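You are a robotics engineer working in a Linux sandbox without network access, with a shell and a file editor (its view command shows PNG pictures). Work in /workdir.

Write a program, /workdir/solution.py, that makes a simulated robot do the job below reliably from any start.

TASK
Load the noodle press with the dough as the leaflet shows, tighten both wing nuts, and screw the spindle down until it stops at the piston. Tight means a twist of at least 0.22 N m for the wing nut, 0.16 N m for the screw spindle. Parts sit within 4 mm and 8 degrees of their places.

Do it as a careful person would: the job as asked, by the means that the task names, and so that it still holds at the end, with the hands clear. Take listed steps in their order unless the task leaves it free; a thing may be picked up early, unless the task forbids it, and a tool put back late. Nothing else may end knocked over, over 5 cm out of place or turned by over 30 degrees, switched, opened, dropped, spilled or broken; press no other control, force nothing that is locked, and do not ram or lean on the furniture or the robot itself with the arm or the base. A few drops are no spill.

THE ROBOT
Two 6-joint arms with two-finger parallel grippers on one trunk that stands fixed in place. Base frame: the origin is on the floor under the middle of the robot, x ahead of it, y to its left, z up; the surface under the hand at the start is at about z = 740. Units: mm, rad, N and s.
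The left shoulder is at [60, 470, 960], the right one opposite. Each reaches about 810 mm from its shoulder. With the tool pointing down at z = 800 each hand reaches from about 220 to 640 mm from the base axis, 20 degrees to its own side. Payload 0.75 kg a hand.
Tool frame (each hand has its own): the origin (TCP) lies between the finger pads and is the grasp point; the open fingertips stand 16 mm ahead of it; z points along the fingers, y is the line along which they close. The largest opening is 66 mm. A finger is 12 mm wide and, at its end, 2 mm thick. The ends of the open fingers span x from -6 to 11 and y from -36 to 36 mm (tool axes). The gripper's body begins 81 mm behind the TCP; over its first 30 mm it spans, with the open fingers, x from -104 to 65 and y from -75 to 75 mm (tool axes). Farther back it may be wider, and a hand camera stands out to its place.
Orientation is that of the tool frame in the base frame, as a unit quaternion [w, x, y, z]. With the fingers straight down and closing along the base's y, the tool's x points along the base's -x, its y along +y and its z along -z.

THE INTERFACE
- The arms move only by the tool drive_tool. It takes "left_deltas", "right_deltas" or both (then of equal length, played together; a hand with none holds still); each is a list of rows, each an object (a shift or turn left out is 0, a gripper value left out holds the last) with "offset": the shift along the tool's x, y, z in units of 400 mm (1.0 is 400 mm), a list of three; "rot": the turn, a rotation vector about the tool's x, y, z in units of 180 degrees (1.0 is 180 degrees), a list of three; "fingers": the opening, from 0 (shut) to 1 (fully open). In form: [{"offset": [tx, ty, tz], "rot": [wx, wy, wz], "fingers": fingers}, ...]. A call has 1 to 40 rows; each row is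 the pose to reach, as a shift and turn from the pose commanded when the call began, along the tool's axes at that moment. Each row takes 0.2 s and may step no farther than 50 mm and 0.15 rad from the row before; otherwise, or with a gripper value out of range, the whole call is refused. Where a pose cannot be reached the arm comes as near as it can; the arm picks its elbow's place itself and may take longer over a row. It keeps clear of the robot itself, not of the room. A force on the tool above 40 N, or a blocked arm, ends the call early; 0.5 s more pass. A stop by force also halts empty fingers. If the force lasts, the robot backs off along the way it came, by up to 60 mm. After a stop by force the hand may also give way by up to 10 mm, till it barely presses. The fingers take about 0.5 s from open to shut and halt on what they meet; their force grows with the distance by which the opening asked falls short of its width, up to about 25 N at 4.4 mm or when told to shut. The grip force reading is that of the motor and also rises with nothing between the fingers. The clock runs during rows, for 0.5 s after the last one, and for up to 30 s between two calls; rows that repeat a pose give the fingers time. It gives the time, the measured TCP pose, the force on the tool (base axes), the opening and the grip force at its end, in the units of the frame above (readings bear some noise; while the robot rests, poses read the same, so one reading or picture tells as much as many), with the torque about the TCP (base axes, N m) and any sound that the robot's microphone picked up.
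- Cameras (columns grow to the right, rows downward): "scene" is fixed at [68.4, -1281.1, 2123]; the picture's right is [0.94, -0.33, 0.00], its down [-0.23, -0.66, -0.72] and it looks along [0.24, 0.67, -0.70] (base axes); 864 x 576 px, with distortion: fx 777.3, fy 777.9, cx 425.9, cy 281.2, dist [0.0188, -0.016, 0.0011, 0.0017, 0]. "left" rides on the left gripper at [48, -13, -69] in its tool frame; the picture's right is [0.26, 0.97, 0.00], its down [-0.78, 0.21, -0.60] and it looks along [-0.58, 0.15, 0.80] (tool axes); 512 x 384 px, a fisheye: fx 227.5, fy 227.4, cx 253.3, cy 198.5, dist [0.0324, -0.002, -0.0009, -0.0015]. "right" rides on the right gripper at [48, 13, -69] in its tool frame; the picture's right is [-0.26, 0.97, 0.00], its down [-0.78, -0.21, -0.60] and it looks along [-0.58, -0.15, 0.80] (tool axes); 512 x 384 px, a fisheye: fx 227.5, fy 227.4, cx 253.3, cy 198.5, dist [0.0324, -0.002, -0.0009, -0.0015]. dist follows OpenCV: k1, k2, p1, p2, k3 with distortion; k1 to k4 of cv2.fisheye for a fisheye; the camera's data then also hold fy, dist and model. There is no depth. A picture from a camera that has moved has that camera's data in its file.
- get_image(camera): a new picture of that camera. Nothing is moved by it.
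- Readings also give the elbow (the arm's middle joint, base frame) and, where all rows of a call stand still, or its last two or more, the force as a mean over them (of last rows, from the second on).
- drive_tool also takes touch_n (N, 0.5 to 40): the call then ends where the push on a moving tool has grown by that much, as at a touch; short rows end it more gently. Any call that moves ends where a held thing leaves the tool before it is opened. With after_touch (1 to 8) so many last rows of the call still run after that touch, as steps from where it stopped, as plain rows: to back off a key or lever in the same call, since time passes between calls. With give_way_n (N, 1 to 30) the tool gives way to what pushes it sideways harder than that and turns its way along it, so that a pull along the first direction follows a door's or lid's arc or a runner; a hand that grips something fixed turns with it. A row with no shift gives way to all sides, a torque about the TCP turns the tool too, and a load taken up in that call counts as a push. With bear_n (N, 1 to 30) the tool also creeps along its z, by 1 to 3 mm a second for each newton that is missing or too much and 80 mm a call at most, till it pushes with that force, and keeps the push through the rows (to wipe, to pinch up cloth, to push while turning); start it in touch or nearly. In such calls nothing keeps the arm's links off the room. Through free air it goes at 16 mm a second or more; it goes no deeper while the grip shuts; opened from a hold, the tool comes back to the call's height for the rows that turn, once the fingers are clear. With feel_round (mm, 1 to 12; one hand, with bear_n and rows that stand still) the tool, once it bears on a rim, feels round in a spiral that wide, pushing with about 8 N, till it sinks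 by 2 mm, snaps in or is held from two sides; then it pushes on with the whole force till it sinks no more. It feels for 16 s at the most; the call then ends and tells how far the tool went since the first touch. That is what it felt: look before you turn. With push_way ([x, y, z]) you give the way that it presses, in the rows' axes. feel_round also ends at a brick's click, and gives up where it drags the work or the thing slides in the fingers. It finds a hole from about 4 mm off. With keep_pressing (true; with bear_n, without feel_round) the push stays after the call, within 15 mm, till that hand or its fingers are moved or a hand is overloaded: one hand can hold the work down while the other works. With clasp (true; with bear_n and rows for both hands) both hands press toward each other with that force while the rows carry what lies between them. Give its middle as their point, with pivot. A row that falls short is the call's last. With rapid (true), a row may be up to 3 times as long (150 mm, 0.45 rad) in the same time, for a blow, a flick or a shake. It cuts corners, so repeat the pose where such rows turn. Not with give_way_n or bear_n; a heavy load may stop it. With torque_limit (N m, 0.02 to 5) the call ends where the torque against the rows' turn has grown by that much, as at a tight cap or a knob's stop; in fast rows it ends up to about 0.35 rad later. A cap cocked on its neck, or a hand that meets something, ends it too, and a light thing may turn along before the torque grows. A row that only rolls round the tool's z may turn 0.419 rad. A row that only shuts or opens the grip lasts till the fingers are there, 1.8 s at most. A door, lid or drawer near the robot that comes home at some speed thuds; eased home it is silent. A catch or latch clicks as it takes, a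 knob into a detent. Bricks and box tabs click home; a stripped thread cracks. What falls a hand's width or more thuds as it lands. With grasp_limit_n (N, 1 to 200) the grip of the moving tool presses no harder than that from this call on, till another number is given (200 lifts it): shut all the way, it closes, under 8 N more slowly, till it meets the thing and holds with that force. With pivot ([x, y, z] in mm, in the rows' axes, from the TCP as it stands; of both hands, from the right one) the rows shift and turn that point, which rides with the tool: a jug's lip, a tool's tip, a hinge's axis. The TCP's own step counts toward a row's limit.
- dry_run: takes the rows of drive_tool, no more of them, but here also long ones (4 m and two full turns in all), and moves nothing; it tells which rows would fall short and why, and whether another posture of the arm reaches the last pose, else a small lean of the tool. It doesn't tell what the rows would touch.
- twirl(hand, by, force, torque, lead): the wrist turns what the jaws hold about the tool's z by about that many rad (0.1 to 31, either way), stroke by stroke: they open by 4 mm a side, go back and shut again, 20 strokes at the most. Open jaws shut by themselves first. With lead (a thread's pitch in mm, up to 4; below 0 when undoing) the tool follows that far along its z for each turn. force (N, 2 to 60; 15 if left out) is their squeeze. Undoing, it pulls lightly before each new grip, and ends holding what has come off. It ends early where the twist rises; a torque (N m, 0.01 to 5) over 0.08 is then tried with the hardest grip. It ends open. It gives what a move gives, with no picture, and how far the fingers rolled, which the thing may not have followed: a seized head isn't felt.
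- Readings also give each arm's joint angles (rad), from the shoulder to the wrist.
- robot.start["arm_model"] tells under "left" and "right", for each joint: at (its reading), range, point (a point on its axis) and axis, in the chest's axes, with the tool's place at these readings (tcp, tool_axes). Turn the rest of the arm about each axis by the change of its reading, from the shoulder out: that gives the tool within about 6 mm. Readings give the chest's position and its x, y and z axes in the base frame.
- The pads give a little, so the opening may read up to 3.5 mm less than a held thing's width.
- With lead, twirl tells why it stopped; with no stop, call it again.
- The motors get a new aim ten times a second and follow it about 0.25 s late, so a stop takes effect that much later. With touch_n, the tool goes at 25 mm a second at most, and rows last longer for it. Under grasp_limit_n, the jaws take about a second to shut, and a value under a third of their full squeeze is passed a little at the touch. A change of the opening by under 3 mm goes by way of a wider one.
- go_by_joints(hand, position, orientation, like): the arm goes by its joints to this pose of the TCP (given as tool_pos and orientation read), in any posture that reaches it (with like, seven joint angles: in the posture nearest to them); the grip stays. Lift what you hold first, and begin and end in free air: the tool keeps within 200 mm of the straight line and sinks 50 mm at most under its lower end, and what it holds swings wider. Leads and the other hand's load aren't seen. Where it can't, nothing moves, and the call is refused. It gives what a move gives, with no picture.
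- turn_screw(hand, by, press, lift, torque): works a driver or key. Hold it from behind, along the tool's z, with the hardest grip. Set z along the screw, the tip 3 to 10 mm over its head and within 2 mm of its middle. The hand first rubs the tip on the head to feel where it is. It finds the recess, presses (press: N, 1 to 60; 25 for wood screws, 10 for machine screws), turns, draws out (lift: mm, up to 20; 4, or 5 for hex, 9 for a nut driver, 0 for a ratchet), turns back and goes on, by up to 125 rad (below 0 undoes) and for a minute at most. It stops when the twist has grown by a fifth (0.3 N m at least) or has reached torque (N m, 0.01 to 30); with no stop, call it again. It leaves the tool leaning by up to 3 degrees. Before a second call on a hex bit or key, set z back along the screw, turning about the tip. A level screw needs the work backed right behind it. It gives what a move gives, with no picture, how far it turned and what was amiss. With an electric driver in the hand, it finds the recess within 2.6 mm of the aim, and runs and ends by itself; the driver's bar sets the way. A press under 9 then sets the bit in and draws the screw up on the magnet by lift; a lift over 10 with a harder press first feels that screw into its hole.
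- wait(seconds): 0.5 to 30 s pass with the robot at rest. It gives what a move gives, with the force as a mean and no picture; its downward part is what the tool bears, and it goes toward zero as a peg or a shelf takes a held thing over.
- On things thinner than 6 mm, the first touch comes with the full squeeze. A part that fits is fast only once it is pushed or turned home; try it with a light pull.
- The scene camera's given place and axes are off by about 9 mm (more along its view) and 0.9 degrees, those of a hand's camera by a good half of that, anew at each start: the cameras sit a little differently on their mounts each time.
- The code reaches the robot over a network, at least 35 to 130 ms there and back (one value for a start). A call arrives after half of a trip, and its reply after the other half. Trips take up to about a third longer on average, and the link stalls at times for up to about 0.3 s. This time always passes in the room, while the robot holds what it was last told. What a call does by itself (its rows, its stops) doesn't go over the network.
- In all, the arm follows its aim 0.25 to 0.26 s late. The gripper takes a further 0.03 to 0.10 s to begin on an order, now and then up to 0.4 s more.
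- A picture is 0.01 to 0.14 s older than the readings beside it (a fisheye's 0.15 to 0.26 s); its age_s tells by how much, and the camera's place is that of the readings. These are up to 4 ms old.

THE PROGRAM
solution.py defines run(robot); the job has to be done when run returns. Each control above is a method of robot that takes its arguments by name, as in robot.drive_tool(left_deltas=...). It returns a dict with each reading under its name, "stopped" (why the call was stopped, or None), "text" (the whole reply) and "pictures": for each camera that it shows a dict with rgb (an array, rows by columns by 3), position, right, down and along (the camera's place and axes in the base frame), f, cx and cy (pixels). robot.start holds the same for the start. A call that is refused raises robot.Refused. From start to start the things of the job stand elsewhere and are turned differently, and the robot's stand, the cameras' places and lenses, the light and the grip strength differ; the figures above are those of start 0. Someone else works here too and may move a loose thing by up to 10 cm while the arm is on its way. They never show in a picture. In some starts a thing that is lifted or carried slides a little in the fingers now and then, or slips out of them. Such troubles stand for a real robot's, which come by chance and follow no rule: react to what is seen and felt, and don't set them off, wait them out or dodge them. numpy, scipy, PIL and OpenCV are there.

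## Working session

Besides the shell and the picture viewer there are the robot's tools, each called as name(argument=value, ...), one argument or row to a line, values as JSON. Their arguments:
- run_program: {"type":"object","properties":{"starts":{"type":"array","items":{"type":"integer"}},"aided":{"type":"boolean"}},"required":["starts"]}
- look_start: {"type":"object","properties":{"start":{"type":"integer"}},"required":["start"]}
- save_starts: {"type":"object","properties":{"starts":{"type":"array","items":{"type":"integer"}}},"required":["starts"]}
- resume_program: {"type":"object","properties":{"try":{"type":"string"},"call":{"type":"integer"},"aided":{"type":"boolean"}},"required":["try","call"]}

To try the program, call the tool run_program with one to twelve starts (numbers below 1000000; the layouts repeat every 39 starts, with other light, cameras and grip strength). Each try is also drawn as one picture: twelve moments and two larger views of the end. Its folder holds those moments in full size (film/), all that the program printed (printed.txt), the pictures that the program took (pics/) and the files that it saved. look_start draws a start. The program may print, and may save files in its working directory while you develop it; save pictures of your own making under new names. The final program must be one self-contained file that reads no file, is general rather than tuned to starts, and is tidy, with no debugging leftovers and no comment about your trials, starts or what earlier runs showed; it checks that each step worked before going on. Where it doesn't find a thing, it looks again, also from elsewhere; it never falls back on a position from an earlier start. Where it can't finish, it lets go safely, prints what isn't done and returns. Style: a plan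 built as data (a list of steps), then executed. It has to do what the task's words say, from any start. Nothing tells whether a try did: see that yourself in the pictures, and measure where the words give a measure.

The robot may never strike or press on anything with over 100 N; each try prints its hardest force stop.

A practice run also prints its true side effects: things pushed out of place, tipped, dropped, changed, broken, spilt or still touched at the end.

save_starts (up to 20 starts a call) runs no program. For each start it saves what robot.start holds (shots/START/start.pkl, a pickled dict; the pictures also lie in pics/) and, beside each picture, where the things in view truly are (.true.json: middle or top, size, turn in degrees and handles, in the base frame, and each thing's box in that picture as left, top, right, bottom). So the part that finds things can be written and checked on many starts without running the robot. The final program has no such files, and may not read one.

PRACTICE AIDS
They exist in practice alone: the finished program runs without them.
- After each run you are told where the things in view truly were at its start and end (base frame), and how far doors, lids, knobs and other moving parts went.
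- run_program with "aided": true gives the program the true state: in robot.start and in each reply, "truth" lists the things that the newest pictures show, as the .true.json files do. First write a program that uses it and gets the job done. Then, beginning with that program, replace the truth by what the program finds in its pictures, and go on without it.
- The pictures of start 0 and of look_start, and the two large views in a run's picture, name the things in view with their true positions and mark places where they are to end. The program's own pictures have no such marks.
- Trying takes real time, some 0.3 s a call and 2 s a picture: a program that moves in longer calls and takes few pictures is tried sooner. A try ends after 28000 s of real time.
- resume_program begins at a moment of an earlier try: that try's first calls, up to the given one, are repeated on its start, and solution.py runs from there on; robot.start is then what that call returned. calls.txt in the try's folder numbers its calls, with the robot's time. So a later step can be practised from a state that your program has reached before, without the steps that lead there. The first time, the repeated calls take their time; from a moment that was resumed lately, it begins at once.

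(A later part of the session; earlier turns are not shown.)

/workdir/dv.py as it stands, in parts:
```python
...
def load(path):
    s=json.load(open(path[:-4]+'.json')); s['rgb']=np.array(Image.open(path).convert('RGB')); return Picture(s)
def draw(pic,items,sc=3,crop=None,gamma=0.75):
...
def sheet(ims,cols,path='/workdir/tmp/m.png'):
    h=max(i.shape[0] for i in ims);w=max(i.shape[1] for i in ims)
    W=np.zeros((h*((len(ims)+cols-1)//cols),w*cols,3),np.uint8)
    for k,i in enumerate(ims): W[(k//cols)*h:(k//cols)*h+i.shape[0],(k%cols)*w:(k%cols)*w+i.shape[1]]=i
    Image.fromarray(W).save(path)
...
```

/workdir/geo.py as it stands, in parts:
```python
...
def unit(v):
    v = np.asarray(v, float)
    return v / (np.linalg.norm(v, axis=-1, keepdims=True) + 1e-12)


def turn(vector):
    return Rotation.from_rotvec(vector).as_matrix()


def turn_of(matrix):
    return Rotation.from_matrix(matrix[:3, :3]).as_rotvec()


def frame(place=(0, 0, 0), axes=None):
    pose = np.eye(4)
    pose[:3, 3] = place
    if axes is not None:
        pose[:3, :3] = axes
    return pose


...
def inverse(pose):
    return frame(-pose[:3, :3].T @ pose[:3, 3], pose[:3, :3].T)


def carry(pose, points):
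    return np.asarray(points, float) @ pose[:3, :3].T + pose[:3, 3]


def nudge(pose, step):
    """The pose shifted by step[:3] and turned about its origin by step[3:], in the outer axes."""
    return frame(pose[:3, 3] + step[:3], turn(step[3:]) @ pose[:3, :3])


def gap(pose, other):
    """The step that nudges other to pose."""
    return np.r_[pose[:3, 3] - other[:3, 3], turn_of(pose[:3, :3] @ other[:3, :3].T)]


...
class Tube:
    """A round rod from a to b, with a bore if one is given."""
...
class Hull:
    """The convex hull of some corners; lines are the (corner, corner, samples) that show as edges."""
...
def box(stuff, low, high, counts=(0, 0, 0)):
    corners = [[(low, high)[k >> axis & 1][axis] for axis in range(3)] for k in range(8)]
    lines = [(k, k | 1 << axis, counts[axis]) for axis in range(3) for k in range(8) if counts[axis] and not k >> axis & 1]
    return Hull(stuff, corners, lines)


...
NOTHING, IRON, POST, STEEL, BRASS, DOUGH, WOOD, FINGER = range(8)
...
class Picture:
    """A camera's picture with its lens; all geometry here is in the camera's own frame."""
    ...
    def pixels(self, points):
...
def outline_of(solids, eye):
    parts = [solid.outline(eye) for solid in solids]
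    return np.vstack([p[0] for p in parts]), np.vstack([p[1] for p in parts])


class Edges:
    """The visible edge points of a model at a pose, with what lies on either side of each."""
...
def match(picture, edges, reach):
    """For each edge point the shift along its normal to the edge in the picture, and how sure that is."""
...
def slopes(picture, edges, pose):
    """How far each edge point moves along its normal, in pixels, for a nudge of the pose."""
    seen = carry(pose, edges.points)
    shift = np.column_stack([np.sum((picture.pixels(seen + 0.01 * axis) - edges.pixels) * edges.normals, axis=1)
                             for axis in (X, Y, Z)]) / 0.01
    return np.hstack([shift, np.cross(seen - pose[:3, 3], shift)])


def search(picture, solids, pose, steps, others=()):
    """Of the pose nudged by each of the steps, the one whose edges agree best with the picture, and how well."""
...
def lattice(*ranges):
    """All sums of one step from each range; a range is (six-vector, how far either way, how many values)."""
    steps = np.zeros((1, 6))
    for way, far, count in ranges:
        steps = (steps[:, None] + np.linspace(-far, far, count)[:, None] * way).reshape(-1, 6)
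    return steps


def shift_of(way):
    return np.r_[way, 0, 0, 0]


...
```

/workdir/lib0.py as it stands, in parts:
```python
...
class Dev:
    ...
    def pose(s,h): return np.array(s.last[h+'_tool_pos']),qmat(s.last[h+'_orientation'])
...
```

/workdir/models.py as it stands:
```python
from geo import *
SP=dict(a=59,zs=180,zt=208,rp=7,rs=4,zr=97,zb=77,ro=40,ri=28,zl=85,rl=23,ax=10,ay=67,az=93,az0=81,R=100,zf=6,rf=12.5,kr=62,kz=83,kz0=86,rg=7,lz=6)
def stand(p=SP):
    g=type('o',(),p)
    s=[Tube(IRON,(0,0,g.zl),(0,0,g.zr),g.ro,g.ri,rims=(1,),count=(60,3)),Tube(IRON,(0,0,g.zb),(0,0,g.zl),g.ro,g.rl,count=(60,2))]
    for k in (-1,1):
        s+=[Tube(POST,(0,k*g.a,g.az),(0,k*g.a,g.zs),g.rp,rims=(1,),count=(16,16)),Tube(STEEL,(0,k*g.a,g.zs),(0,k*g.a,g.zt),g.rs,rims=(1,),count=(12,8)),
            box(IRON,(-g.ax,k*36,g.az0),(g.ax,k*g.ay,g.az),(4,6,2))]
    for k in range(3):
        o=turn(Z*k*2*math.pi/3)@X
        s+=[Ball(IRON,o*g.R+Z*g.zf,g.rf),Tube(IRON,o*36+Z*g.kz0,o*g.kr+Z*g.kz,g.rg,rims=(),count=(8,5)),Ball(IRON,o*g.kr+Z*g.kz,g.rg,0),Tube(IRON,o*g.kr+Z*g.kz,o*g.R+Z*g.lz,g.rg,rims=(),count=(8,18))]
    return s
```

View /workdir/tmp/m.png

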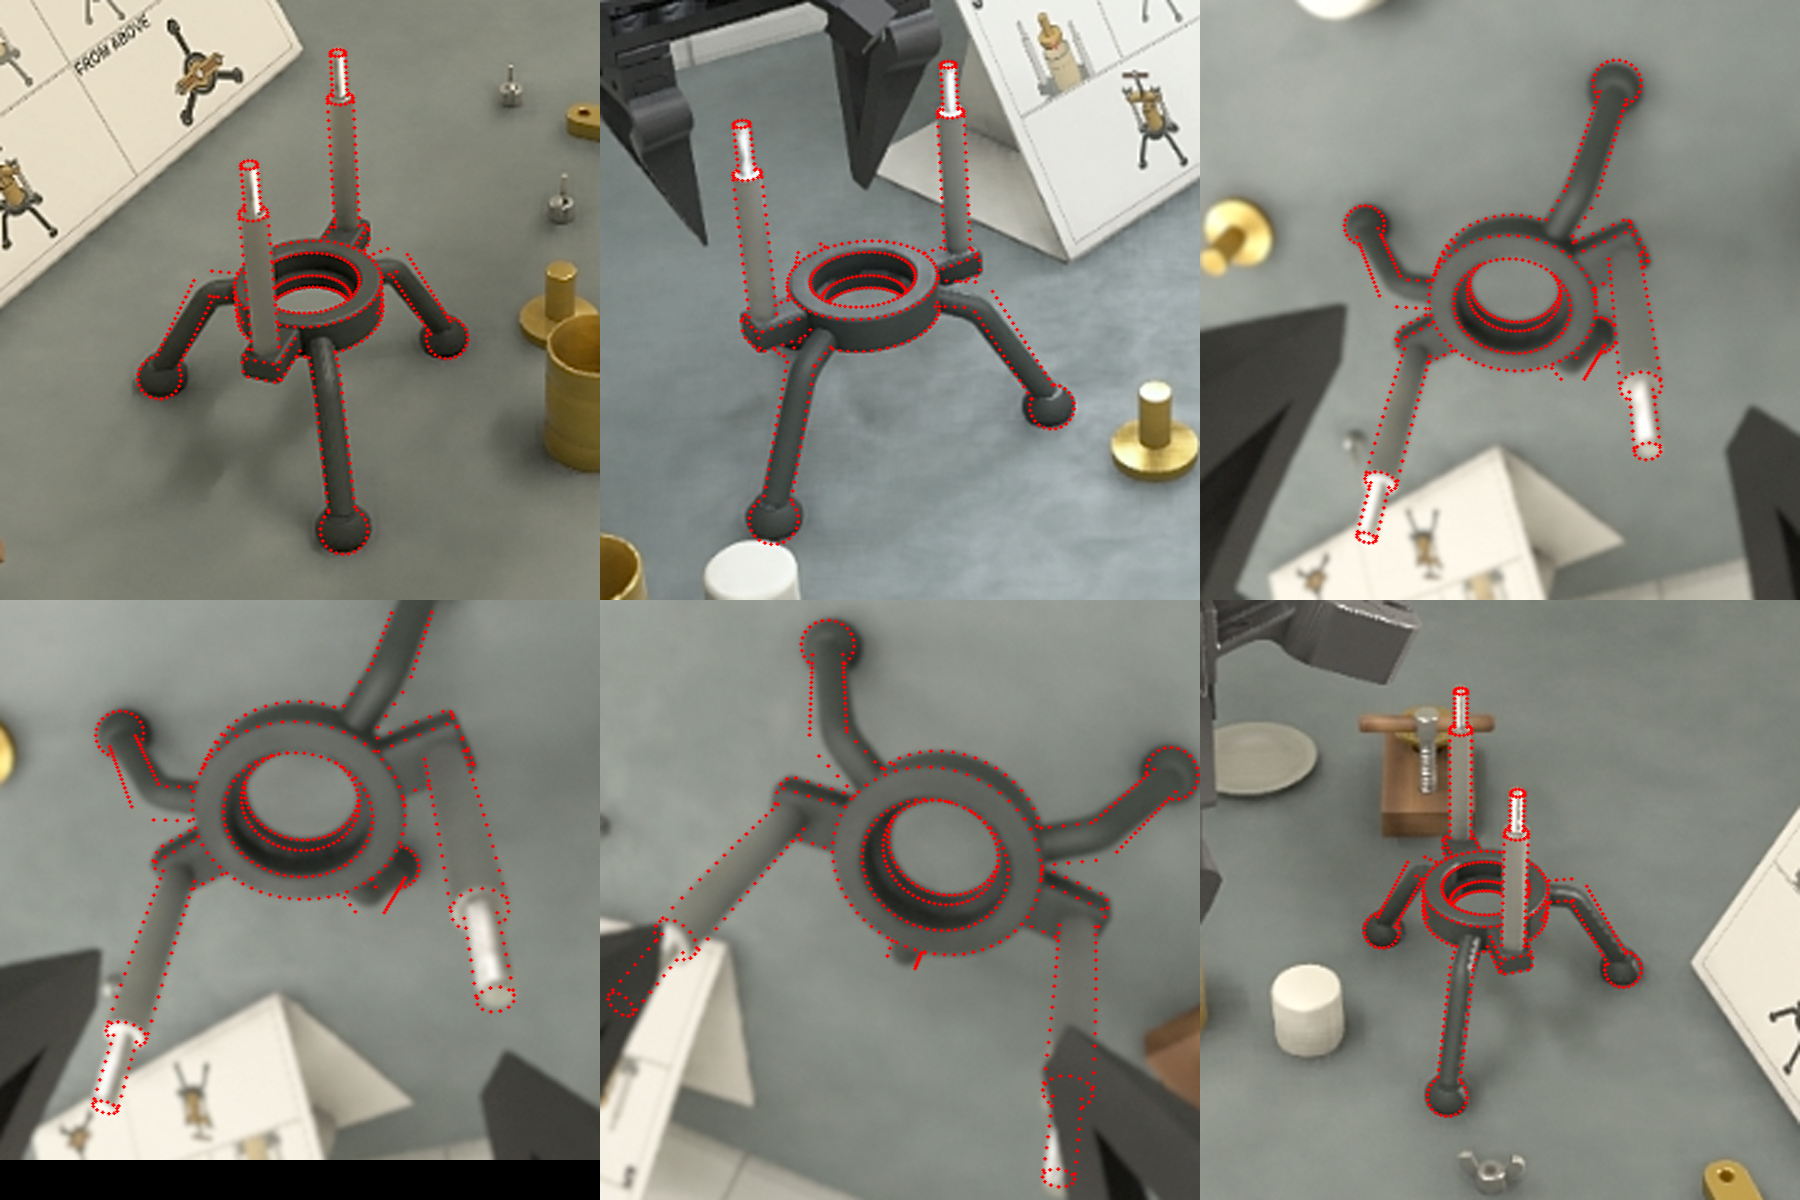

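```bash
cd /workdir; cat > kin.py <<'E'
from geo import *


# ---------------------------------------------------------------- arms

SIDE = {'left': 1, 'right': -1}
UPPER, FORE, WRIST, CROOK = math.hypot(300, 60), 300.0, 200.0, math.atan2(60, 300)
DOWNWARD = np.diag([-1.0, 1.0, -1.0])


def shoulder(hand):
    return np.array([60.0, 470.0 * SIDE[hand], 960.0])


def about_y(angle):
    c, s = math.cos(angle), math.sin(angle)
    return np.array([[c, 0, s], [0, 1, 0], [-s, 0, c]])


def about_z(angle):
    c, s = math.cos(angle), math.sin(angle)
    return np.array([[c, -s, 0], [s, c, 0], [0, 0, 1]])


def chain(hand, q):
    """The tool's pose at six joint angles, and a point on each joint's axis with that axis."""
    side, base = SIDE[hand], shoulder(hand)
    swing = about_z(-side * q[0])
    elbow = base + UPPER * (swing @ about_y(q[1] + CROOK))[:, 2]
    fore = swing @ about_y(q[1] + q[2])
    wrist = elbow + FORE * fore[:, 2]
    rolled = fore @ about_z(-side * q[3])
    tool = rolled @ about_y(q[4]) @ about_z(-side * q[5])
    points = np.array([base, base, elbow, wrist, wrist, wrist])
    axes = np.array([-side * Z, swing[:, 1], swing[:, 1], -side * fore[:, 2], rolled[:, 1], -side * tool[:, 2]])
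    return frame(wrist + WRIST * tool[:, 2], tool), points, axes


def joints_for(hand, pose):
    """The joint angles that reach the pose with the elbow up and the wrist unflipped, or None."""
    side = SIDE[hand]
    reach = pose[:3, 3] - WRIST * pose[:3, 2] - shoulder(hand)
    span = np.linalg.norm(reach)
    if not 150 < span < UPPER + FORE - 0.5:
        return None
    heading = math.atan2(reach[1], reach[0])
    upper = math.acos(reach[2] / span) - math.acos((UPPER ** 2 + span ** 2 - FORE ** 2) / (2 * UPPER * span))
    fore = upper + math.acos((span ** 2 - UPPER ** 2 - FORE ** 2) / (2 * UPPER * FORE))
    rest = (about_z(heading) @ about_y(fore)).T @ pose[:3, :3]
    return np.array([-side * heading, upper - CROOK, fore - upper + CROOK, -side * math.atan2(rest[1, 2], rest[0, 2]),
                     math.acos(np.clip(rest[2, 2], -1, 1)), -side * math.atan2(rest[2, 1], -rest[2, 0])])


def stretch(hand, pose):
    return np.linalg.norm(pose[:3, 3] - WRIST * pose[:3, 2] - shoulder(hand))


def bearing(hand, place):
    way = np.asarray(place)[:2] - shoulder(hand)[:2]
    return math.atan2(way[1], way[0])


def pointing(place, yaw, lean=0.0, toward=None):
    """Fingers down with the tool's -x along yaw, then leant so that they point toward that heading."""
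    toward = yaw if toward is None else toward
    return frame(place, turn(lean * np.array([math.sin(toward), -math.cos(toward), 0])) @ about_z(yaw) @ DOWNWARD)


def read_pose(reply, hand):
    w, x, y, z = reply[hand + '_orientation']
    return frame(reply[hand + '_tool_pos'], Rotation.from_quat([x, y, z, w]).as_matrix())


def read_joints(reply, hand):
    return np.array(reply[hand + '_joint angles'])[[0, 1, 3, 4, 5, 6]]
E
cat > tmp/a.py <<'E'
import sys; sys.path.insert(0,'/workdir')
from dv import *; from kin import *
L=pickle.load(open('runs/004_start0/log.pkl','rb'))
for n,kw,r in L:
    if 'left_tool_pos' in r:
        for h in SIDE:
            if h+'_deltas' in kw:
                T=read_pose(r,h);q=read_joints(r,h)
                print(h,gap(T,chain(h,q)[0])*[1,1,1,57.3,57.3,57.3],(joints_for(h,T)-q)*1000, round(stretch(h,T)))
E
python3 tmp/a.py
```

```text
left [-0.07  0.82  0.08  0.03 -0.01  0.13] [-0.99 -2.19  3.05 -0.38 -0.62  1.37] 521
left [-0.13  0.02  0.23 -0.08  0.    0.03] [-0.19 -1.32  1.58  0.93 -1.27  0.38] 555
left [ 0.11  0.3   1.09 -0.03 -0.11  0.13] [ 0.15 -2.15  0.53 -2.1  -0.16  2.77] 557
left [-1.07 -0.01  1.08 -0.1  -0.04 -0.03] [ 1.08 -5.07  5.98  0.42 -2.65  0.65] 562
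left [-0.63 -0.15  1.1  -0.06  0.01 -0.  ] [ 0.76 -2.3   0.62  0.37  1.04  0.88] 563
left [-0.76 -0.08  0.81 -0.1  -0.03  0.05] [ 1.02 -3.61  4.26 -0.42 -2.2   2.3 ] 563
left [-0.13  0.73  0.47  0.06 -0.03  0.08] [-0.17 -2.58  2.86 -1.57  0.25  1.31] 565
left [-0.16  0.06  0.79 -0.01  0.05  0.05] [-0.17 -0.35 -1.95  0.61  2.97  0.81] 585
left [-0.25 -0.13  0.72 -0.02 -0.07  0.  ] [ 0.45 -2.64  2.66 -0.22 -1.22  0.54] 563
left [-0.42  0.38  0.32  0.02 -0.02  0.08] [ 0.11 -2.13  2.15 -0.56 -0.06  1.8 ] 446
right [ 0.1  -0.26  0.33  0.16 -0.1  -0.18] [-0.92 -2.71  3.53  0.97 -3.98  1.8 ] 485
right [-0.48 -0.25  0.56 -0.05 -0.   -0.08] [ 0.38 -2.33  1.94 -0.96  0.71  2.31] 451
right [-0.01 -0.2   0.38 -0.01 -0.03 -0.18] [-0.21 -1.27  0.79 -0.51  0.02  3.24] 446
right [-0.88 -0.46 -0.02 -0.09  0.06  0.02] [ 0.34 -1.79  2.87 -9.17  0.35  8.65] 346
right [-0.4  -0.27  0.2   0.06  0.03 -0.05] [-1.04 -1.43  1.57  1.46  0.12 -1.16] 388
right [-0.48 -0.48  0.56 -0.01 -0.08 -0.03] [-0.56 -3.18  2.81 -5.45 -0.32  5.14] 293
```

```bash
cd /workdir; cat > dev.py <<'E'
import time, pickle
np.set_printoptions(precision=2, suppress=True, linewidth=200)
DEG=np.array([1,1,1,57.3,57.3,57.3])
def things(r):
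    t=r['truth']
    if isinstance(t,dict):
        if 'things' in t: return t['things']
        return [x for v in t.values() for x in (v['things'] if isinstance(v,dict) else v)]
    return t
class Dev:
    def __init__(s,robot):
        s.r=robot; s.last=robot.start; s.log=[]; s.loud=True
        s.cmd={h:read_pose(s.last,h) for h in SIDE}
        s.log.append(('start',{},robot.start)); s.known={}
        s.note(robot.start)
    def note(s,r):
        if 'truth' in r:
            th=things(r)
            for n in set(t['name'] for t in th):
                new=list({tuple(t['centre']):t for t in th if t['name']==n}.values())
                s.known[n]=new
    def at(s,n,k=0): return np.array(s.known[n][k]['centre'])
    def pose(s,h): return read_pose(s.last,h)
    def call(s,name,**kw):
        r=getattr(s.r,name)(**kw)
        if 'left_tool_pos' in r: s.last=r
        s.note(r); s.log.append((name,kw,dict(r,cmd=dict(s.cmd)))); return r
    def save(s): pickle.dump(s.log,open('log.pkl','wb'))
    def show(s,h,tag=''):
        r=s.last
        if s.loud: print(f"{tag} {h[0]} t={r['time']} cmd {s.cmd[h][:3,3]} err {gap(s.pose(h),s.cmd[h])*DEG} F {r[h+'_force']} T {r[h+'_wrist_torque']} w {r[h+'_grip_width']} gf {r[h+'_finger_force']} {r['stopped'] or ''} {r.get('sound','')}")
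    def rows(s,h,poses,g=None,**kw):
        T0=s.cmd[h]; rows=[]
        for k,T in enumerate(poses):
            D=inverse(T0)@T; row=dict(offset=list(D[:3,3]/400),rot=list(turn_of(D)/math.pi))
            if g is not None: row['fingers']=float(g if np.isscalar(g) else g[k])
            rows.append(row)
        s.cmd[h]=poses[-1]
        r=s.call('drive_tool',**{h+'_deltas':rows},**kw)
        s.show(h); return r
    def move(s,h,T,g=None,step=35,astep=0.14,hold=0,**kw):
        T0=s.cmd[h]; d=gap(T,T0)
        n=int(max(1,math.ceil(np.linalg.norm(d[:3])/step),math.ceil(np.linalg.norm(d[3:])/astep)))
        return s.rows(h,[nudge(T0,d*k/n) for k in list(range(1,n+1))+[n]*hold],g,**kw)
    def jmove(s,h,T,g=None,hold=0):
        q0=joints_for(h,s.cmd[h]);q1=joints_for(h,T)
        for n in range(1,41):
            P=[chain(h,q0+(q1-q0)*k/n)[0] for k in range(n+1)]
            G=np.array([gap(a,b) for a,b in zip(P,P[1:])])
            if np.linalg.norm(G[:,:3],axis=1).max()<40 and np.linalg.norm(G[:,3:],axis=1).max()<.145: break
        return s.rows(h,P[1:]+P[-1:]*hold,g)
    def pic(s,c): return s.call('get_image',camera=c)
def park(h): return pointing((330,SIDE[h]*400,1020),0)
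def MOUNT(h):
    k=SIDE[h]; return frame((47.7,-12.6*k,-70),Rotation.from_matrix(np.column_stack([[.257*k,.9665,0],[-.7765,.2065*k,-.595],[-.576,.153*k,.803]])).as_matrix())
E
cat > exp.py <<'E'
def run(robot):
    d=Dev(robot); d.loud=False; rng=np.random.default_rng(int(robot.start['left_tool_pos'][0]))
    for h in SIDE: d.jmove(h,park(h))
    d.pic('left'); d.pic('right'); d.pic('scene')
    ring=d.at('press stand')+[-25,0,-10]
    known=dict(d.known)
    for h in SIDE:
        for g in (0.7,0.35,0,1):
            d.move(h,park(h),g,hold=3); d.pic(h)
        views=[]
        while len(views)<12:
            p=ring+[rng.uniform(-200,60),rng.uniform(-200,200),rng.uniform(165,230)]
            b=bearing(h,p); T=pointing(p,b+rng.uniform(-2.2,2.2),rng.uniform(-.1,.7),b+rng.uniform(-.6,.6))
            q=joints_for(h,T)
            if q is None or stretch(h,T)>598 or q[4]<.4 or q[4]>2.1 or abs(q[5])>2.6 or p[0]<280 or (p[0]>ring[0]+20 and p[1]<ring[1]): continue
            v=unit(carry(inverse(T@MOUNT(h)),ring))
            if abs(v[0])<.35 and -.55<v[1]<-.1 and np.linalg.norm(p-ring)<250: views.append((q[5],T))
        for _,T in sorted(views,key=lambda v:v[0]):
            d.jmove(h,T,hold=1); d.pic(h)
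        d.jmove(h,park(h))
        for n,ths in known.items():
            if n in (('press barrel','rice dough roll','noodle disc','screw spindle') if h=='left' else ('piston','bridge bar','wing nut')):
                for t in ths:
                    c=np.array(t['centre'])
                    if np.linalg.norm(c[:2]-ring[:2])<170: continue
                    b=bearing(h,c); first=True
                    for roll,lean,up in ((0,0,50),(.9,.3,35),(-.9,.3,35)):
                        p=np.r_[c[:2],t['foot_top_z'][1]+up+(30 if 'disc' in n else 0)]
                        if c[0]>ring[0]+20 and h=='right': p[2]+=25; roll*=.5
                        while stretch(h,pointing(p,b+roll,lean,b))>595: lean+=.05
                        T=pointing(p,b+roll,lean,b)
                        if first: d.jmove(h,pointing(np.r_[p[:2]*.8+.2*shoulder(h)[:2],1000],b,.2,b)); d.move(h,pointing(np.r_[p[:2],920],b,lean+.15,b)); first=False
                        d.move(h,T,hold=1); d.pic(h)
                    d.move(h,pointing(np.r_[p[:2]*.8+.2*shoulder(h)[:2],1000],b,.2,b))
        d.jmove(h,park(h))
    d.save()
E
cat > mk.sh <<'E'
#!/bin/bash
cd /workdir; cat "$@" | grep -v -E '^from (geo|kin|models|dv|see|act) import' > solution.py
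E
chmod +x mk.sh; ./mk.sh geo.py kin.py dev.py exp.py; grep -a -m1 -A0 -o '^.\{0,300\}' runs/005_start8/printed.txt | head -1
```

```text
[{'name': 'noodle disc', 'centre': [523.0, 286.0, 782.0], 'size': [53.0, 53.0, 4.0], 'yaw': 63.0, 'tilt': 0, 'foot_top_z': [780.0, 784.0]}, {'name': 'press barrel', 'centre': [438.0, 491.0, 775.0], 'size': [54.0, 54.0, 70.0], 'yaw': 98.0, 'tilt': 0, 'foot_top_z': [740.0, 810.0]}, {'name': 'rice doug
```

run_program(
  starts=[0,8,16,35],
  aided=true,
)

```text
start 0: the program ran to its end; ended at 177 s after 145 calls; force stops 0; side effects: none; picture: runs/006_start0/film.png
truly, at the start (base frame, mm): noodle disc middle [627.0, 275.0, 782.0], turned 66.0 degrees; press barrel middle [388.0, 220.0, 775.0], turned 83.0 degrees; rice dough roll middle [346.0, 27.0, 762.0], turned 26.0 degrees; piston middle [423.0, -141.0, 762.0], turned -70.0 degrees; bridge bar middle [435.0, -387.0, 750.0], turned 45.0 degrees; wing nut middle [460.0, -259.0, 752.0], turned 53.0 degrees; wing nut middle [620.0, -210.0, 752.0], turned 143.0 degrees; screw spindle middle [603.0, 220.0, 786.0], turned -24.0 degrees; press stand middle [544.0, 20.0, 844.0], turned -90.0 degrees; steel saucer middle [420.0, 340.0, 745.0], turned 90.0 degrees; parts block middle [615.0, 247.0, 760.0], turned -114.0 degrees
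truly, at the end (base frame, mm): noodle disc middle [627.0, 275.0, 782.0], turned 66.0 degrees; press barrel middle [388.0, 220.0, 775.0], turned 83.0 degrees; rice dough roll middle [346.0, 27.0, 762.0], turned 26.0 degrees; piston middle [423.0, -141.0, 762.0], turned -70.0 degrees; bridge bar middle [435.0, -387.0, 750.0], turned 45.0 degrees; wing nut middle [460.0, -259.0, 752.0], turned 53.0 degrees; wing nut middle [620.0, -210.0, 752.0], turned 143.0 degrees; screw spindle middle [603.0, 220.0, 786.0], turned -24.0 degrees; steel saucer middle [420.0, 340.0, 745.0], turned 90.0 degrees; parts block middle [615.0, 247.0, 760.0], turned -114.0 degrees

start 8: the program ran to its end; ended at 133 s after 118 calls; force stops 0; side effects: none; picture: runs/006_start8/film.png
truly, at the start (base frame, mm): noodle disc middle [523.0, 286.0, 782.0], turned 63.0 degrees; press barrel middle [438.0, 491.0, 775.0], turned 98.0 degrees; rice dough roll middle [304.0, 146.0, 762.0], turned -131.0 degrees; piston middle [277.0, 12.0, 762.0], turned -149.0 degrees; bridge bar middle [370.0, -188.0, 750.0], turned -177.0 degrees; wing nut middle [475.0, -69.0, 752.0], turned 38.0 degrees; wing nut middle [527.0, -277.0, 752.0], turned 167.0 degrees; screw spindle middle [496.0, 233.0, 786.0], turned -27.0 degrees; press stand middle [444.0, 70.0, 844.0], turned -90.0 degrees; parts block middle [510.0, 260.0, 760.0], turned -117.0 degrees; leaflet middle [699.0, -178.0, 873.0], turned -86.0 degrees; steel saucer middle [320.0, 390.0, 745.0], turned 90.0 degrees
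truly, at the end (base frame, mm): noodle disc middle [523.0, 286.0, 782.0], turned 63.0 degrees; press barrel middle [438.0, 491.0, 775.0], turned 98.0 degrees; rice dough roll middle [304.0, 146.0, 762.0], turned -131.0 degrees; piston middle [277.0, 12.0, 762.0], turned -149.0 degrees; bridge bar middle [370.0, -188.0, 750.0], turned -177.0 degrees; wing nut middle [475.0, -69.0, 752.0], turned 38.0 degrees; wing nut middle [527.0, -277.0, 752.0], turned 167.0 degrees; screw spindle middle [496.0, 233.0, 786.0], turned -27.0 degrees; steel saucer middle [320.0, 390.0, 745.0], turned 90.0 degrees; parts block middle [510.0, 260.0, 760.0], turned -117.0 degrees; press stand middle [444.0, 70.0, 844.0], turned -90.0 degrees

start 16: the program ran to its end; ended at 159 s after 136 calls; force stops 0; side effects: none; picture: runs/006_start16/film.png
truly, at the start (base frame, mm): noodle disc middle [550.0, 204.0, 782.0], turned 117.0 degrees; press barrel middle [343.0, -52.0, 775.0], turned 82.0 degrees; rice dough roll middle [333.0, 103.0, 762.0], turned 120.0 degrees; piston middle [327.0, -211.0, 762.0], turned 66.0 degrees; bridge bar middle [522.0, -355.0, 750.0], turned 117.0 degrees; wing nut middle [298.0, -321.0, 752.0], turned -8.0 degrees; wing nut middle [430.0, -317.0, 752.0], turned 55.0 degrees; screw spindle middle [576.0, 150.0, 786.0], turned 27.0 degrees; press stand middle [494.0, -80.0, 844.0], turned -90.0 degrees; steel saucer middle [370.0, 240.0, 745.0], turned 90.0 degrees; parts block middle [563.0, 177.0, 760.0], turned -63.0 degrees
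truly, at the end (base frame, mm): noodle disc middle [550.0, 204.0, 782.0], turned 117.0 degrees; press barrel middle [343.0, -52.0, 775.0], turned 82.0 degrees; rice dough roll middle [333.0, 103.0, 762.0], turned 120.0 degrees; piston middle [327.0, -211.0, 762.0], turned 66.0 degrees; bridge bar middle [522.0, -355.0, 750.0], turned 117.0 degrees; wing nut middle [298.0, -321.0, 752.0], turned -8.0 degrees; wing nut middle [430.0, -317.0, 752.0], turned 55.0 degrees; screw spindle middle [576.0, 150.0, 786.0], turned 27.0 degrees; steel saucer middle [370.0, 240.0, 745.0], turned 90.0 degrees; press stand middle [494.0, -80.0, 844.0], turned -90.0 degrees; parts block middle [563.0, 177.0, 760.0], turned -63.0 degrees

start 35: the program ran to its end; ended at 151 s after 127 calls; force stops 0; side effects: none; picture: runs/006_start35/film.png
truly, at the start (base frame, mm): noodle disc middle [648.0, 314.0, 782.0], turned 119.0 degrees; press barrel middle [415.0, -7.0, 775.0], turned -67.0 degrees; rice dough roll middle [397.0, 212.0, 762.0], turned -165.0 degrees; piston middle [459.0, -99.0, 762.0], turned -13.0 degrees; bridge bar middle [446.0, -324.0, 750.0], turned -3.0 degrees; wing nut middle [490.0, -216.0, 752.0], turned -82.0 degrees; wing nut middle [564.0, -348.0, 752.0], turned 109.0 degrees; screw spindle middle [677.0, 261.0, 786.0], turned 29.0 degrees; press stand middle [594.0, 20.0, 844.0], turned -90.0 degrees
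truly, at the end (base frame, mm): noodle disc middle [648.0, 314.0, 782.0], turned 119.0 degrees; press barrel middle [415.0, -7.0, 775.0], turned -67.0 degrees; rice dough roll middle [397.0, 212.0, 762.0], turned -165.0 degrees; piston middle [459.0, -99.0, 762.0], turned -13.0 degrees; bridge bar middle [446.0, -324.0, 750.0], turned -3.0 degrees; wing nut middle [490.0, -216.0, 752.0], turned -82.0 degrees; wing nut middle [564.0, -348.0, 752.0], turned 109.0 degrees; screw spindle middle [677.0, 261.0, 786.0], turned 29.0 degrees; steel saucer middle [470.0, 340.0, 745.0], turned 90.0 degrees; parts block middle [663.0, 288.0, 760.0], turned -61.0 degrees
```

```bash
cd /workdir; cat >> dv.py <<'E'
from kin import *
exec(open('/workdir/dev.py').read())
def shots(run):
    """(hand, Picture, last readings, truth things) for each picture of a dev log"""
    out=[]; last=None
    for n,kw,r in pickle.load(open(f'/workdir/runs/{run}/log.pkl','rb')):
        if 'left_tool_pos' in r: last=r
        if n=='get_image': out.append((kw['camera'],Picture(r['pictures'][kw['camera']]),last,r.get('truth')))
    return out
E
cat > tmp/a.py <<'E'
import sys; sys.path.insert(0,'/workdir')
from dv import *
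S=shots('006_start8')
ims=[]
for h,p,r,t in S[3:7]:
    print(r[h+'_grip_width'])
    k=SIDE[h]; w=r[h+'_grip_width']/2
    P=[(x,s*(w+dy),z) for s in (-1,1) for x,dy,z in [(6,0,16),(-6,0,16),(0,0,0)]]
    ims.append(draw(p,[(p.pixels(carry(inverse(MOUNT(h)),P)),(255,0,0))],2,(0,60,512,384),0.5))
sheet(ims,2)
E
python3 tmp/a.py
```

```text
46.3
23.2
0.1
66.1
```

View /workdir/tmp/m.png

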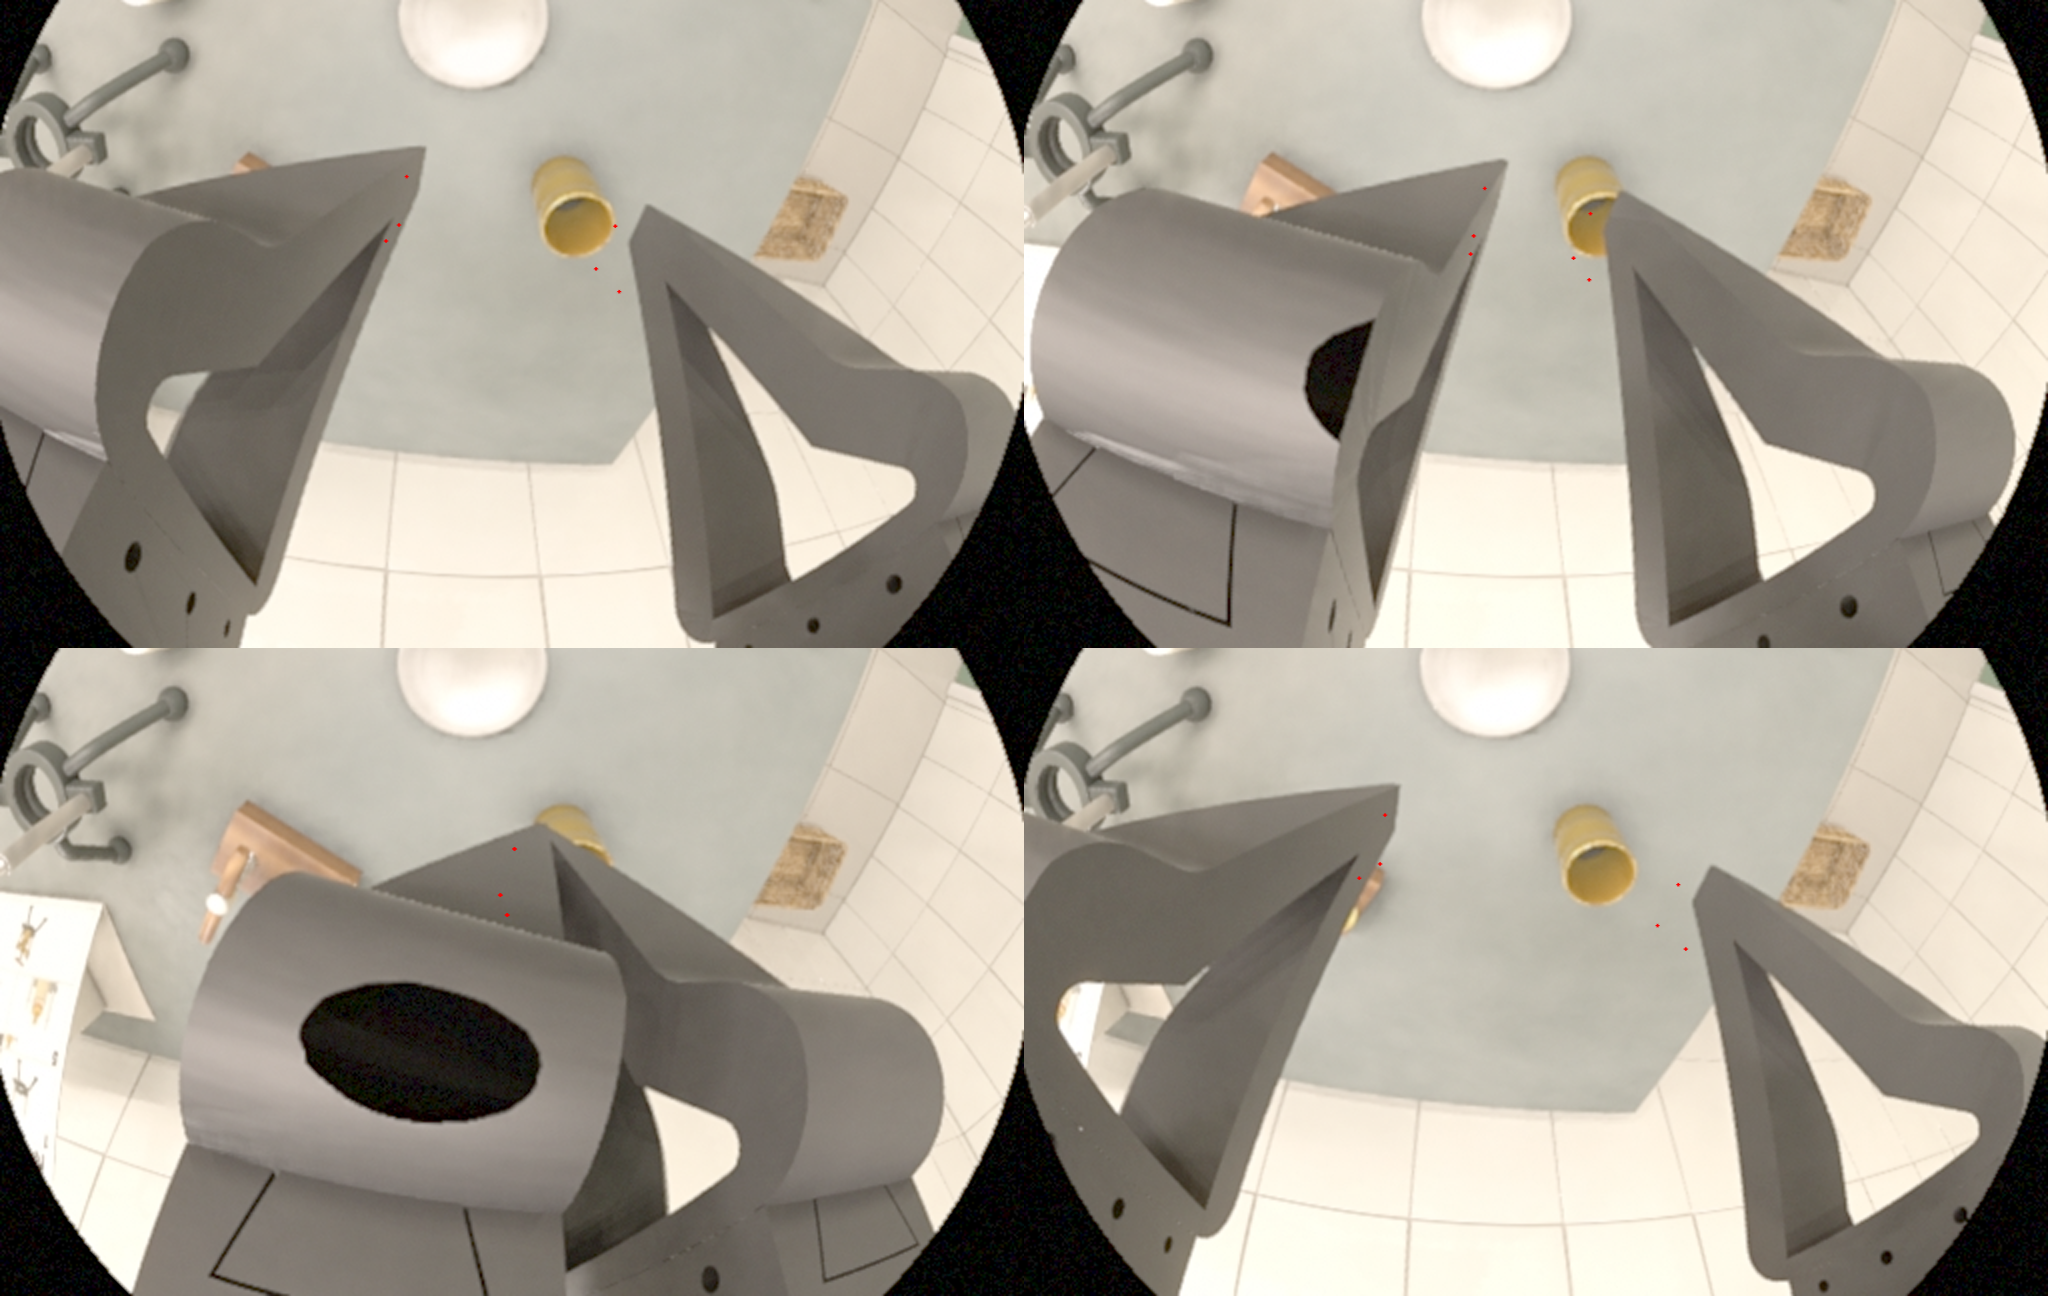

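```bash
cd /workdir; cat >> dv.py <<'E'
def bundle(p,free,obs,groups,reaches,verbose=True,psd=5.0):
    """obs: (picture, group key, build(p)->solids, others(pose)->scene). groups: key->[anchor, spread, state]"""
    p=dict(p); p0=dict(p); keys=list(groups); off={}; n=len(free)
    for k in keys: off[k]=n; n+=groups[k][1].shape[1]
    for reach in reaches:
        rows=[]; cache={}
        for pic,k,build,others in obs:
            a,sp,st=groups[k]; T=nudge(a,sp@st)
            if build not in cache: cache[build]=[build(p)]+[build({**p,f:p[f]+.02}) for f in free]
            B=cache[build]
            e=Edges(pic,B[0],T,others(T) if others else ())
            if len(e.points)<8: continue
            sh,sure=match(pic,e,reach); eye=inverse(T)[:3,3]
            J=np.array([np.sum((pic.pixels(carry(T,outline_of(b,eye)[0][e.index]))-e.pixels)*e.normals,1)/.02 for b in B[1:]]).T.reshape(len(sh),len(free))
            rows.append((np.r_[np.arange(len(free)),off[k]+np.arange(len(st))].astype(int),np.hstack([J,slopes(pic,e,T)@sp]),sh,sure))
        x=np.zeros(n); cur=np.r_[[(p[f]-p0[f])/psd**2 for f in free],np.concatenate([groups[k][2] for k in keys])]
        for wd in (reach,reach/2,max(reach/3,.6)):
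            H=np.diag(np.r_[[1/psd**2]*len(free),np.ones(n-len(free))]); b=-cur.copy()
            for i,J,sh,sure in rows:
                w=sure/(1+((sh-J@x[i])/wd)**2)**2
                H[np.ix_(i,i)]+=J.T*w@J; b[i]+=J.T*w@sh
            x=np.linalg.solve(H,b)
        for j,f in enumerate(free): p[f]+=x[j]
        for k in keys: groups[k][2]=groups[k][2]+x[off[k]:off[k]+len(groups[k][2])]
        res=np.concatenate([sh-J@x[i] for i,J,sh,s in rows]); su=np.concatenate([r[3] for r in rows])
    if verbose:
        sd=np.sqrt(np.diag(np.linalg.inv(H)))
        print('share',np.mean(su*(abs(res)<1)).round(3),'med',np.median(abs(res)).round(3)); print('dict('+', '.join(f'{f}={p[f]:.2f}' for f in p)+')'); print({f:round(float(s),2) for f,s in zip(free,sd) if s>.3})
    return p
E
cat >> models.py <<'E'
FP=dict(x0=-6,x1=6,y0=0,t0=1.5,zt=16,x2=-10,x3=22,t2=20,t3=20,kx=24,kz=-55,kr=11,kl=24,y2=0)
def fingers(w,p=FP):
    g=type('o',(),p); s=[]
    for k in (-1,1):
        c=[(g.x0,g.y0,g.zt),(g.x1,g.y0,g.zt),(g.x0,g.t0,g.zt),(g.x1,g.t0,g.zt),(g.x2,g.y2,-45),(g.x3,g.y2,-45),(g.x2,g.t2,-45),(g.x3,g.t3,-45)]
        s.append(Hull(FINGER,[(x,k*(w/2+y),z) for x,y,z in c],[(0,1,8),(0,4,30),(3,7,30),(1,3,1)]))
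        s.append(Tube(FINGER,(g.kx,k*w/2,g.kz),(g.kx,k*(w/2+g.kl),g.kz),g.kr,count=(40,10)))
        s.append(box(FINGER,(-14,k*w/2,-85),(30,k*(w/2+22),-45)))
    return s
E
cat > tmp/a.py <<'E'
import sys; sys.path.insert(0,'/workdir')
from dv import *; from models import *
from scipy.optimize import least_squares
S=shots('006_start8')[3:7]
W=[46.3,23.2,.1,66.1]; z=lambda u,v:np.array([u/2,60+v/2])
# hand-picked: (picture, side, which corner, pixel)
pts=[(0,-1,0,(418,190)),(0,-1,1,(425,147)),(0,1,0,(629,243)),(0,1,1,(646,205)),(3,-1,0,(1394-1024,828-648)),(3,-1,1,(1399-1024,785-648)),(3,1,0,(1692-1024,902-648)),(3,1,1,(1711-1024,866-648)),(1,-1,1,(1507-1024,160)),(1,1,1,(1621-1024,191)),(1,1,0,(1605-1024,230)),
(0,-1,2,(265,600)),(0,1,2,(677,610)),(3,-1,2,(1228-1024,1222-648)),(3,1,2,(1748-1024,1255-648)),(1,1,2,(1636-1024,612)),(1,-1,2,(1378-1024,610)),
(2,-1,3,(612,955-648)),(2,-1,4,(295,872-648)),(1,-1,3,(1420-1024,262)),(1,-1,4,(1148-1024,187)),(0,-1,3,(195,220))]
def f(x):
    T=inverse(nudge(MOUNT('left'),np.r_[x[:3],0,0,0]))
    C=[(x[3]-6,0,16),(x[3]+6+x[4],0,16),(x[5],0,x[6]),(x[7],0,x[8]),(x[7],x[9],x[8])]
    return np.r_[np.concatenate([S[0][1].pixels(carry(T,[(C[c][0],k*(W[i]/2+C[c][1]),C[c][2])]))[0]-z(*u) for i,k,c,u in pts]),x[3]]
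r=least_squares(f,[0,0,0,0,0,-10,-60,25,-45,24]); print(r.x,r.fun)
E
python3 tmp/a.py
```

```text
[-13.45   1.49   8.72  -0.    -2.98 -17.66 -51.4   20.8  -42.69  18.65] [-13.73  -2.08 -13.85  -2.44  -5.12  -1.98  -4.99  -1.93 -14.48  -2.16 -14.87  -2.6   -3.6   -2.    -3.88  -2.04 -11.77  -2.18  -8.04  -2.6   -7.7   -2.14  -0.18  -6.92  -3.53   4.81 -11.72  -7.53
   3.98   2.12 -14.35   6.61   9.21   0.06  13.02  -0.    -0.47   4.85  16.09   0.18  -1.85   4.69  12.09  -1.18  -0.  ]
```

```bash
cd /workdir; cat > tmp/b.py <<'E'
exec(open('tmp/a.py').read().split('def f(x)')[0])
T=inverse(MOUNT('left'))
for c in range(5):
  for kk in (-1,1):
    P=[p for p in pts if p[2]==c and p[1]==kk]
    if len(P)<2: continue
    f=lambda x:np.concatenate([S[0][1].pixels(carry(T,[x+[0,k*W[i]/2,0]]))[0]-z(*u) for i,k,c,u in P])
    r=least_squares(f,[0,0,0]); print(c,kk,r.x,r.fun)
E
python3 tmp/b.py
```

```text
0 -1 [ 5.8   3.5  11.14] [-0.01  0.03  0.01 -0.03]
0 1 [ 4.43  3.55 12.51] [ 0.19  0.03 -0.   -0.43 -0.18  0.37]
1 -1 [14.52  3.11 12.56] [-0.13  0.02  0.1  -0.13  0.03  0.11]
1 1 [14.12  3.51 12.49] [ 0.47  0.23 -0.21 -0.36 -0.26  0.11]
2 -1 [-19.84  -4.25 -58.25] [ 1.91 -2.41 -0.84  0.29 -0.95  2.14]
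2 1 [-19.41  10.05 -55.69] [-0.33 -0.01 -0.02 -1.47  0.19  1.32]
3 -1 [ 33.95  -3.04 -51.56] [-0.36  0.32  0.46  0.26 -0.2  -0.61]
4 -1 [ 34.46 -20.34 -50.78] [ 0.07 -0.31 -0.07  0.35]
```

```bash
cd /workdir; python3 - <<'E'
s=open('models.py').read()
s=s.replace("FP=dict(x0=-6,x1=6,y0=0,t0=1.5,zt=16,x2=-10,x3=22,t2=20,t3=20,kx=24,kz=-55,kr=11,kl=24,y2=0)","FP=dict(x0=1,x1=10,y0=0,t0=1.0,zt=16,x2=-21,x3=16,t2=22,t3=24,kx=20,kz=-53,kr=11,kl=24,y2=6,k0=6.5)")
s=s.replace("(g.kx,k*w/2,g.kz)","(g.kx,k*(w/2+g.k0),g.kz)").replace("box(FINGER,(-14,k*w/2,-85),(30,k*(w/2+22),-45))","box(FINGER,(-22,k*(w/2+8),-85),(22,k*(w/2+24),-52))")
open('models.py','w').write(s)
E
cat > tmp/a.py <<'E'
import sys,functools; sys.path.insert(0,'/workdir')
from dv import *; from models import *
@functools.lru_cache(None)
def B(w): return lambda p:fingers(w,p)
obs=[];groups={}
def init(pic,h):
    T=inverse(MOUNT(h)); F=fingers(66)
    Tb,m=search(pic,F,T,lattice((shift_of(X),12,13),(shift_of(Y),12,13),(shift_of(Z),12,7)))
    sp=np.diag([4,4,4,.008,.008,.008]); return [T,sp,np.linalg.solve(sp,gap(Tb,T))]
for s in range(39):
    for h in SIDE:
        pic=load(f'shots/{s}/pics/000_{h}.png'); groups[s,h]=init(pic,h); obs.append((pic,(s,h),B(66),None))
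for s in (0,8,16,35):
    S=shots(f'006_start{s}')
    for h in SIDE:
        for hh,pic,r,t in S:
            if hh==h and r[h+'_grip_width']<60: obs.append((pic,(s,h),B(round(r[h+'_grip_width'])),None))
p=bundle(FP,list(FP),obs,groups,(10,8,6,4,3,2,2),psd=8)
D={k:gap(inverse(nudge(g[0],g[1]@g[2])),MOUNT(k[1]))*DEG for k,g in groups.items()}
for h in SIDE:
    d=np.array([v for k,v in D.items() if k[1]==h]); print(h,d.mean(0),d.std(0),abs(d).max(0))
ims=[]
for pic,k,b,_ in obs[:3]+obs[84:87]:
    g=groups[k]; ims.append(draw(pic,[(Edges(pic,b(p),nudge(g[0],g[1]@g[2])).pixels,(255,0,0))],1.25,(0,80,512,384),.6))
sheet(ims,3)
E
python3 tmp/a.py
```

```text
share 0.641 med 0.271
dict(x0=-0.18, x1=9.75, y0=-0.14, t0=1.36, zt=14.70, x2=-21.69, x3=21.85, t2=22.00, t3=26.59, kx=18.31, kz=-50.88, kr=10.25, kl=25.40, y2=5.81, k0=7.13)
{'x0': 0.45, 'x1': 0.45, 'zt': 0.46, 'x2': 0.49, 'x3': 0.46, 't2': 8.0, 'kx': 0.45, 'kz': 0.45}
left [-0.49  0.44  0.68 -0.17 -0.03  0.02] [4.43 3.19 5.81 0.25 0.32 0.34] [ 9.68  8.45 12.92  0.68  0.73  1.15]
right [ 0.45 -0.12 -0.67 -0.03  0.03  0.11] [4.6  3.21 5.79 0.28 0.4  0.38] [10.51  7.69 14.53  1.06  1.41  1.07]
```

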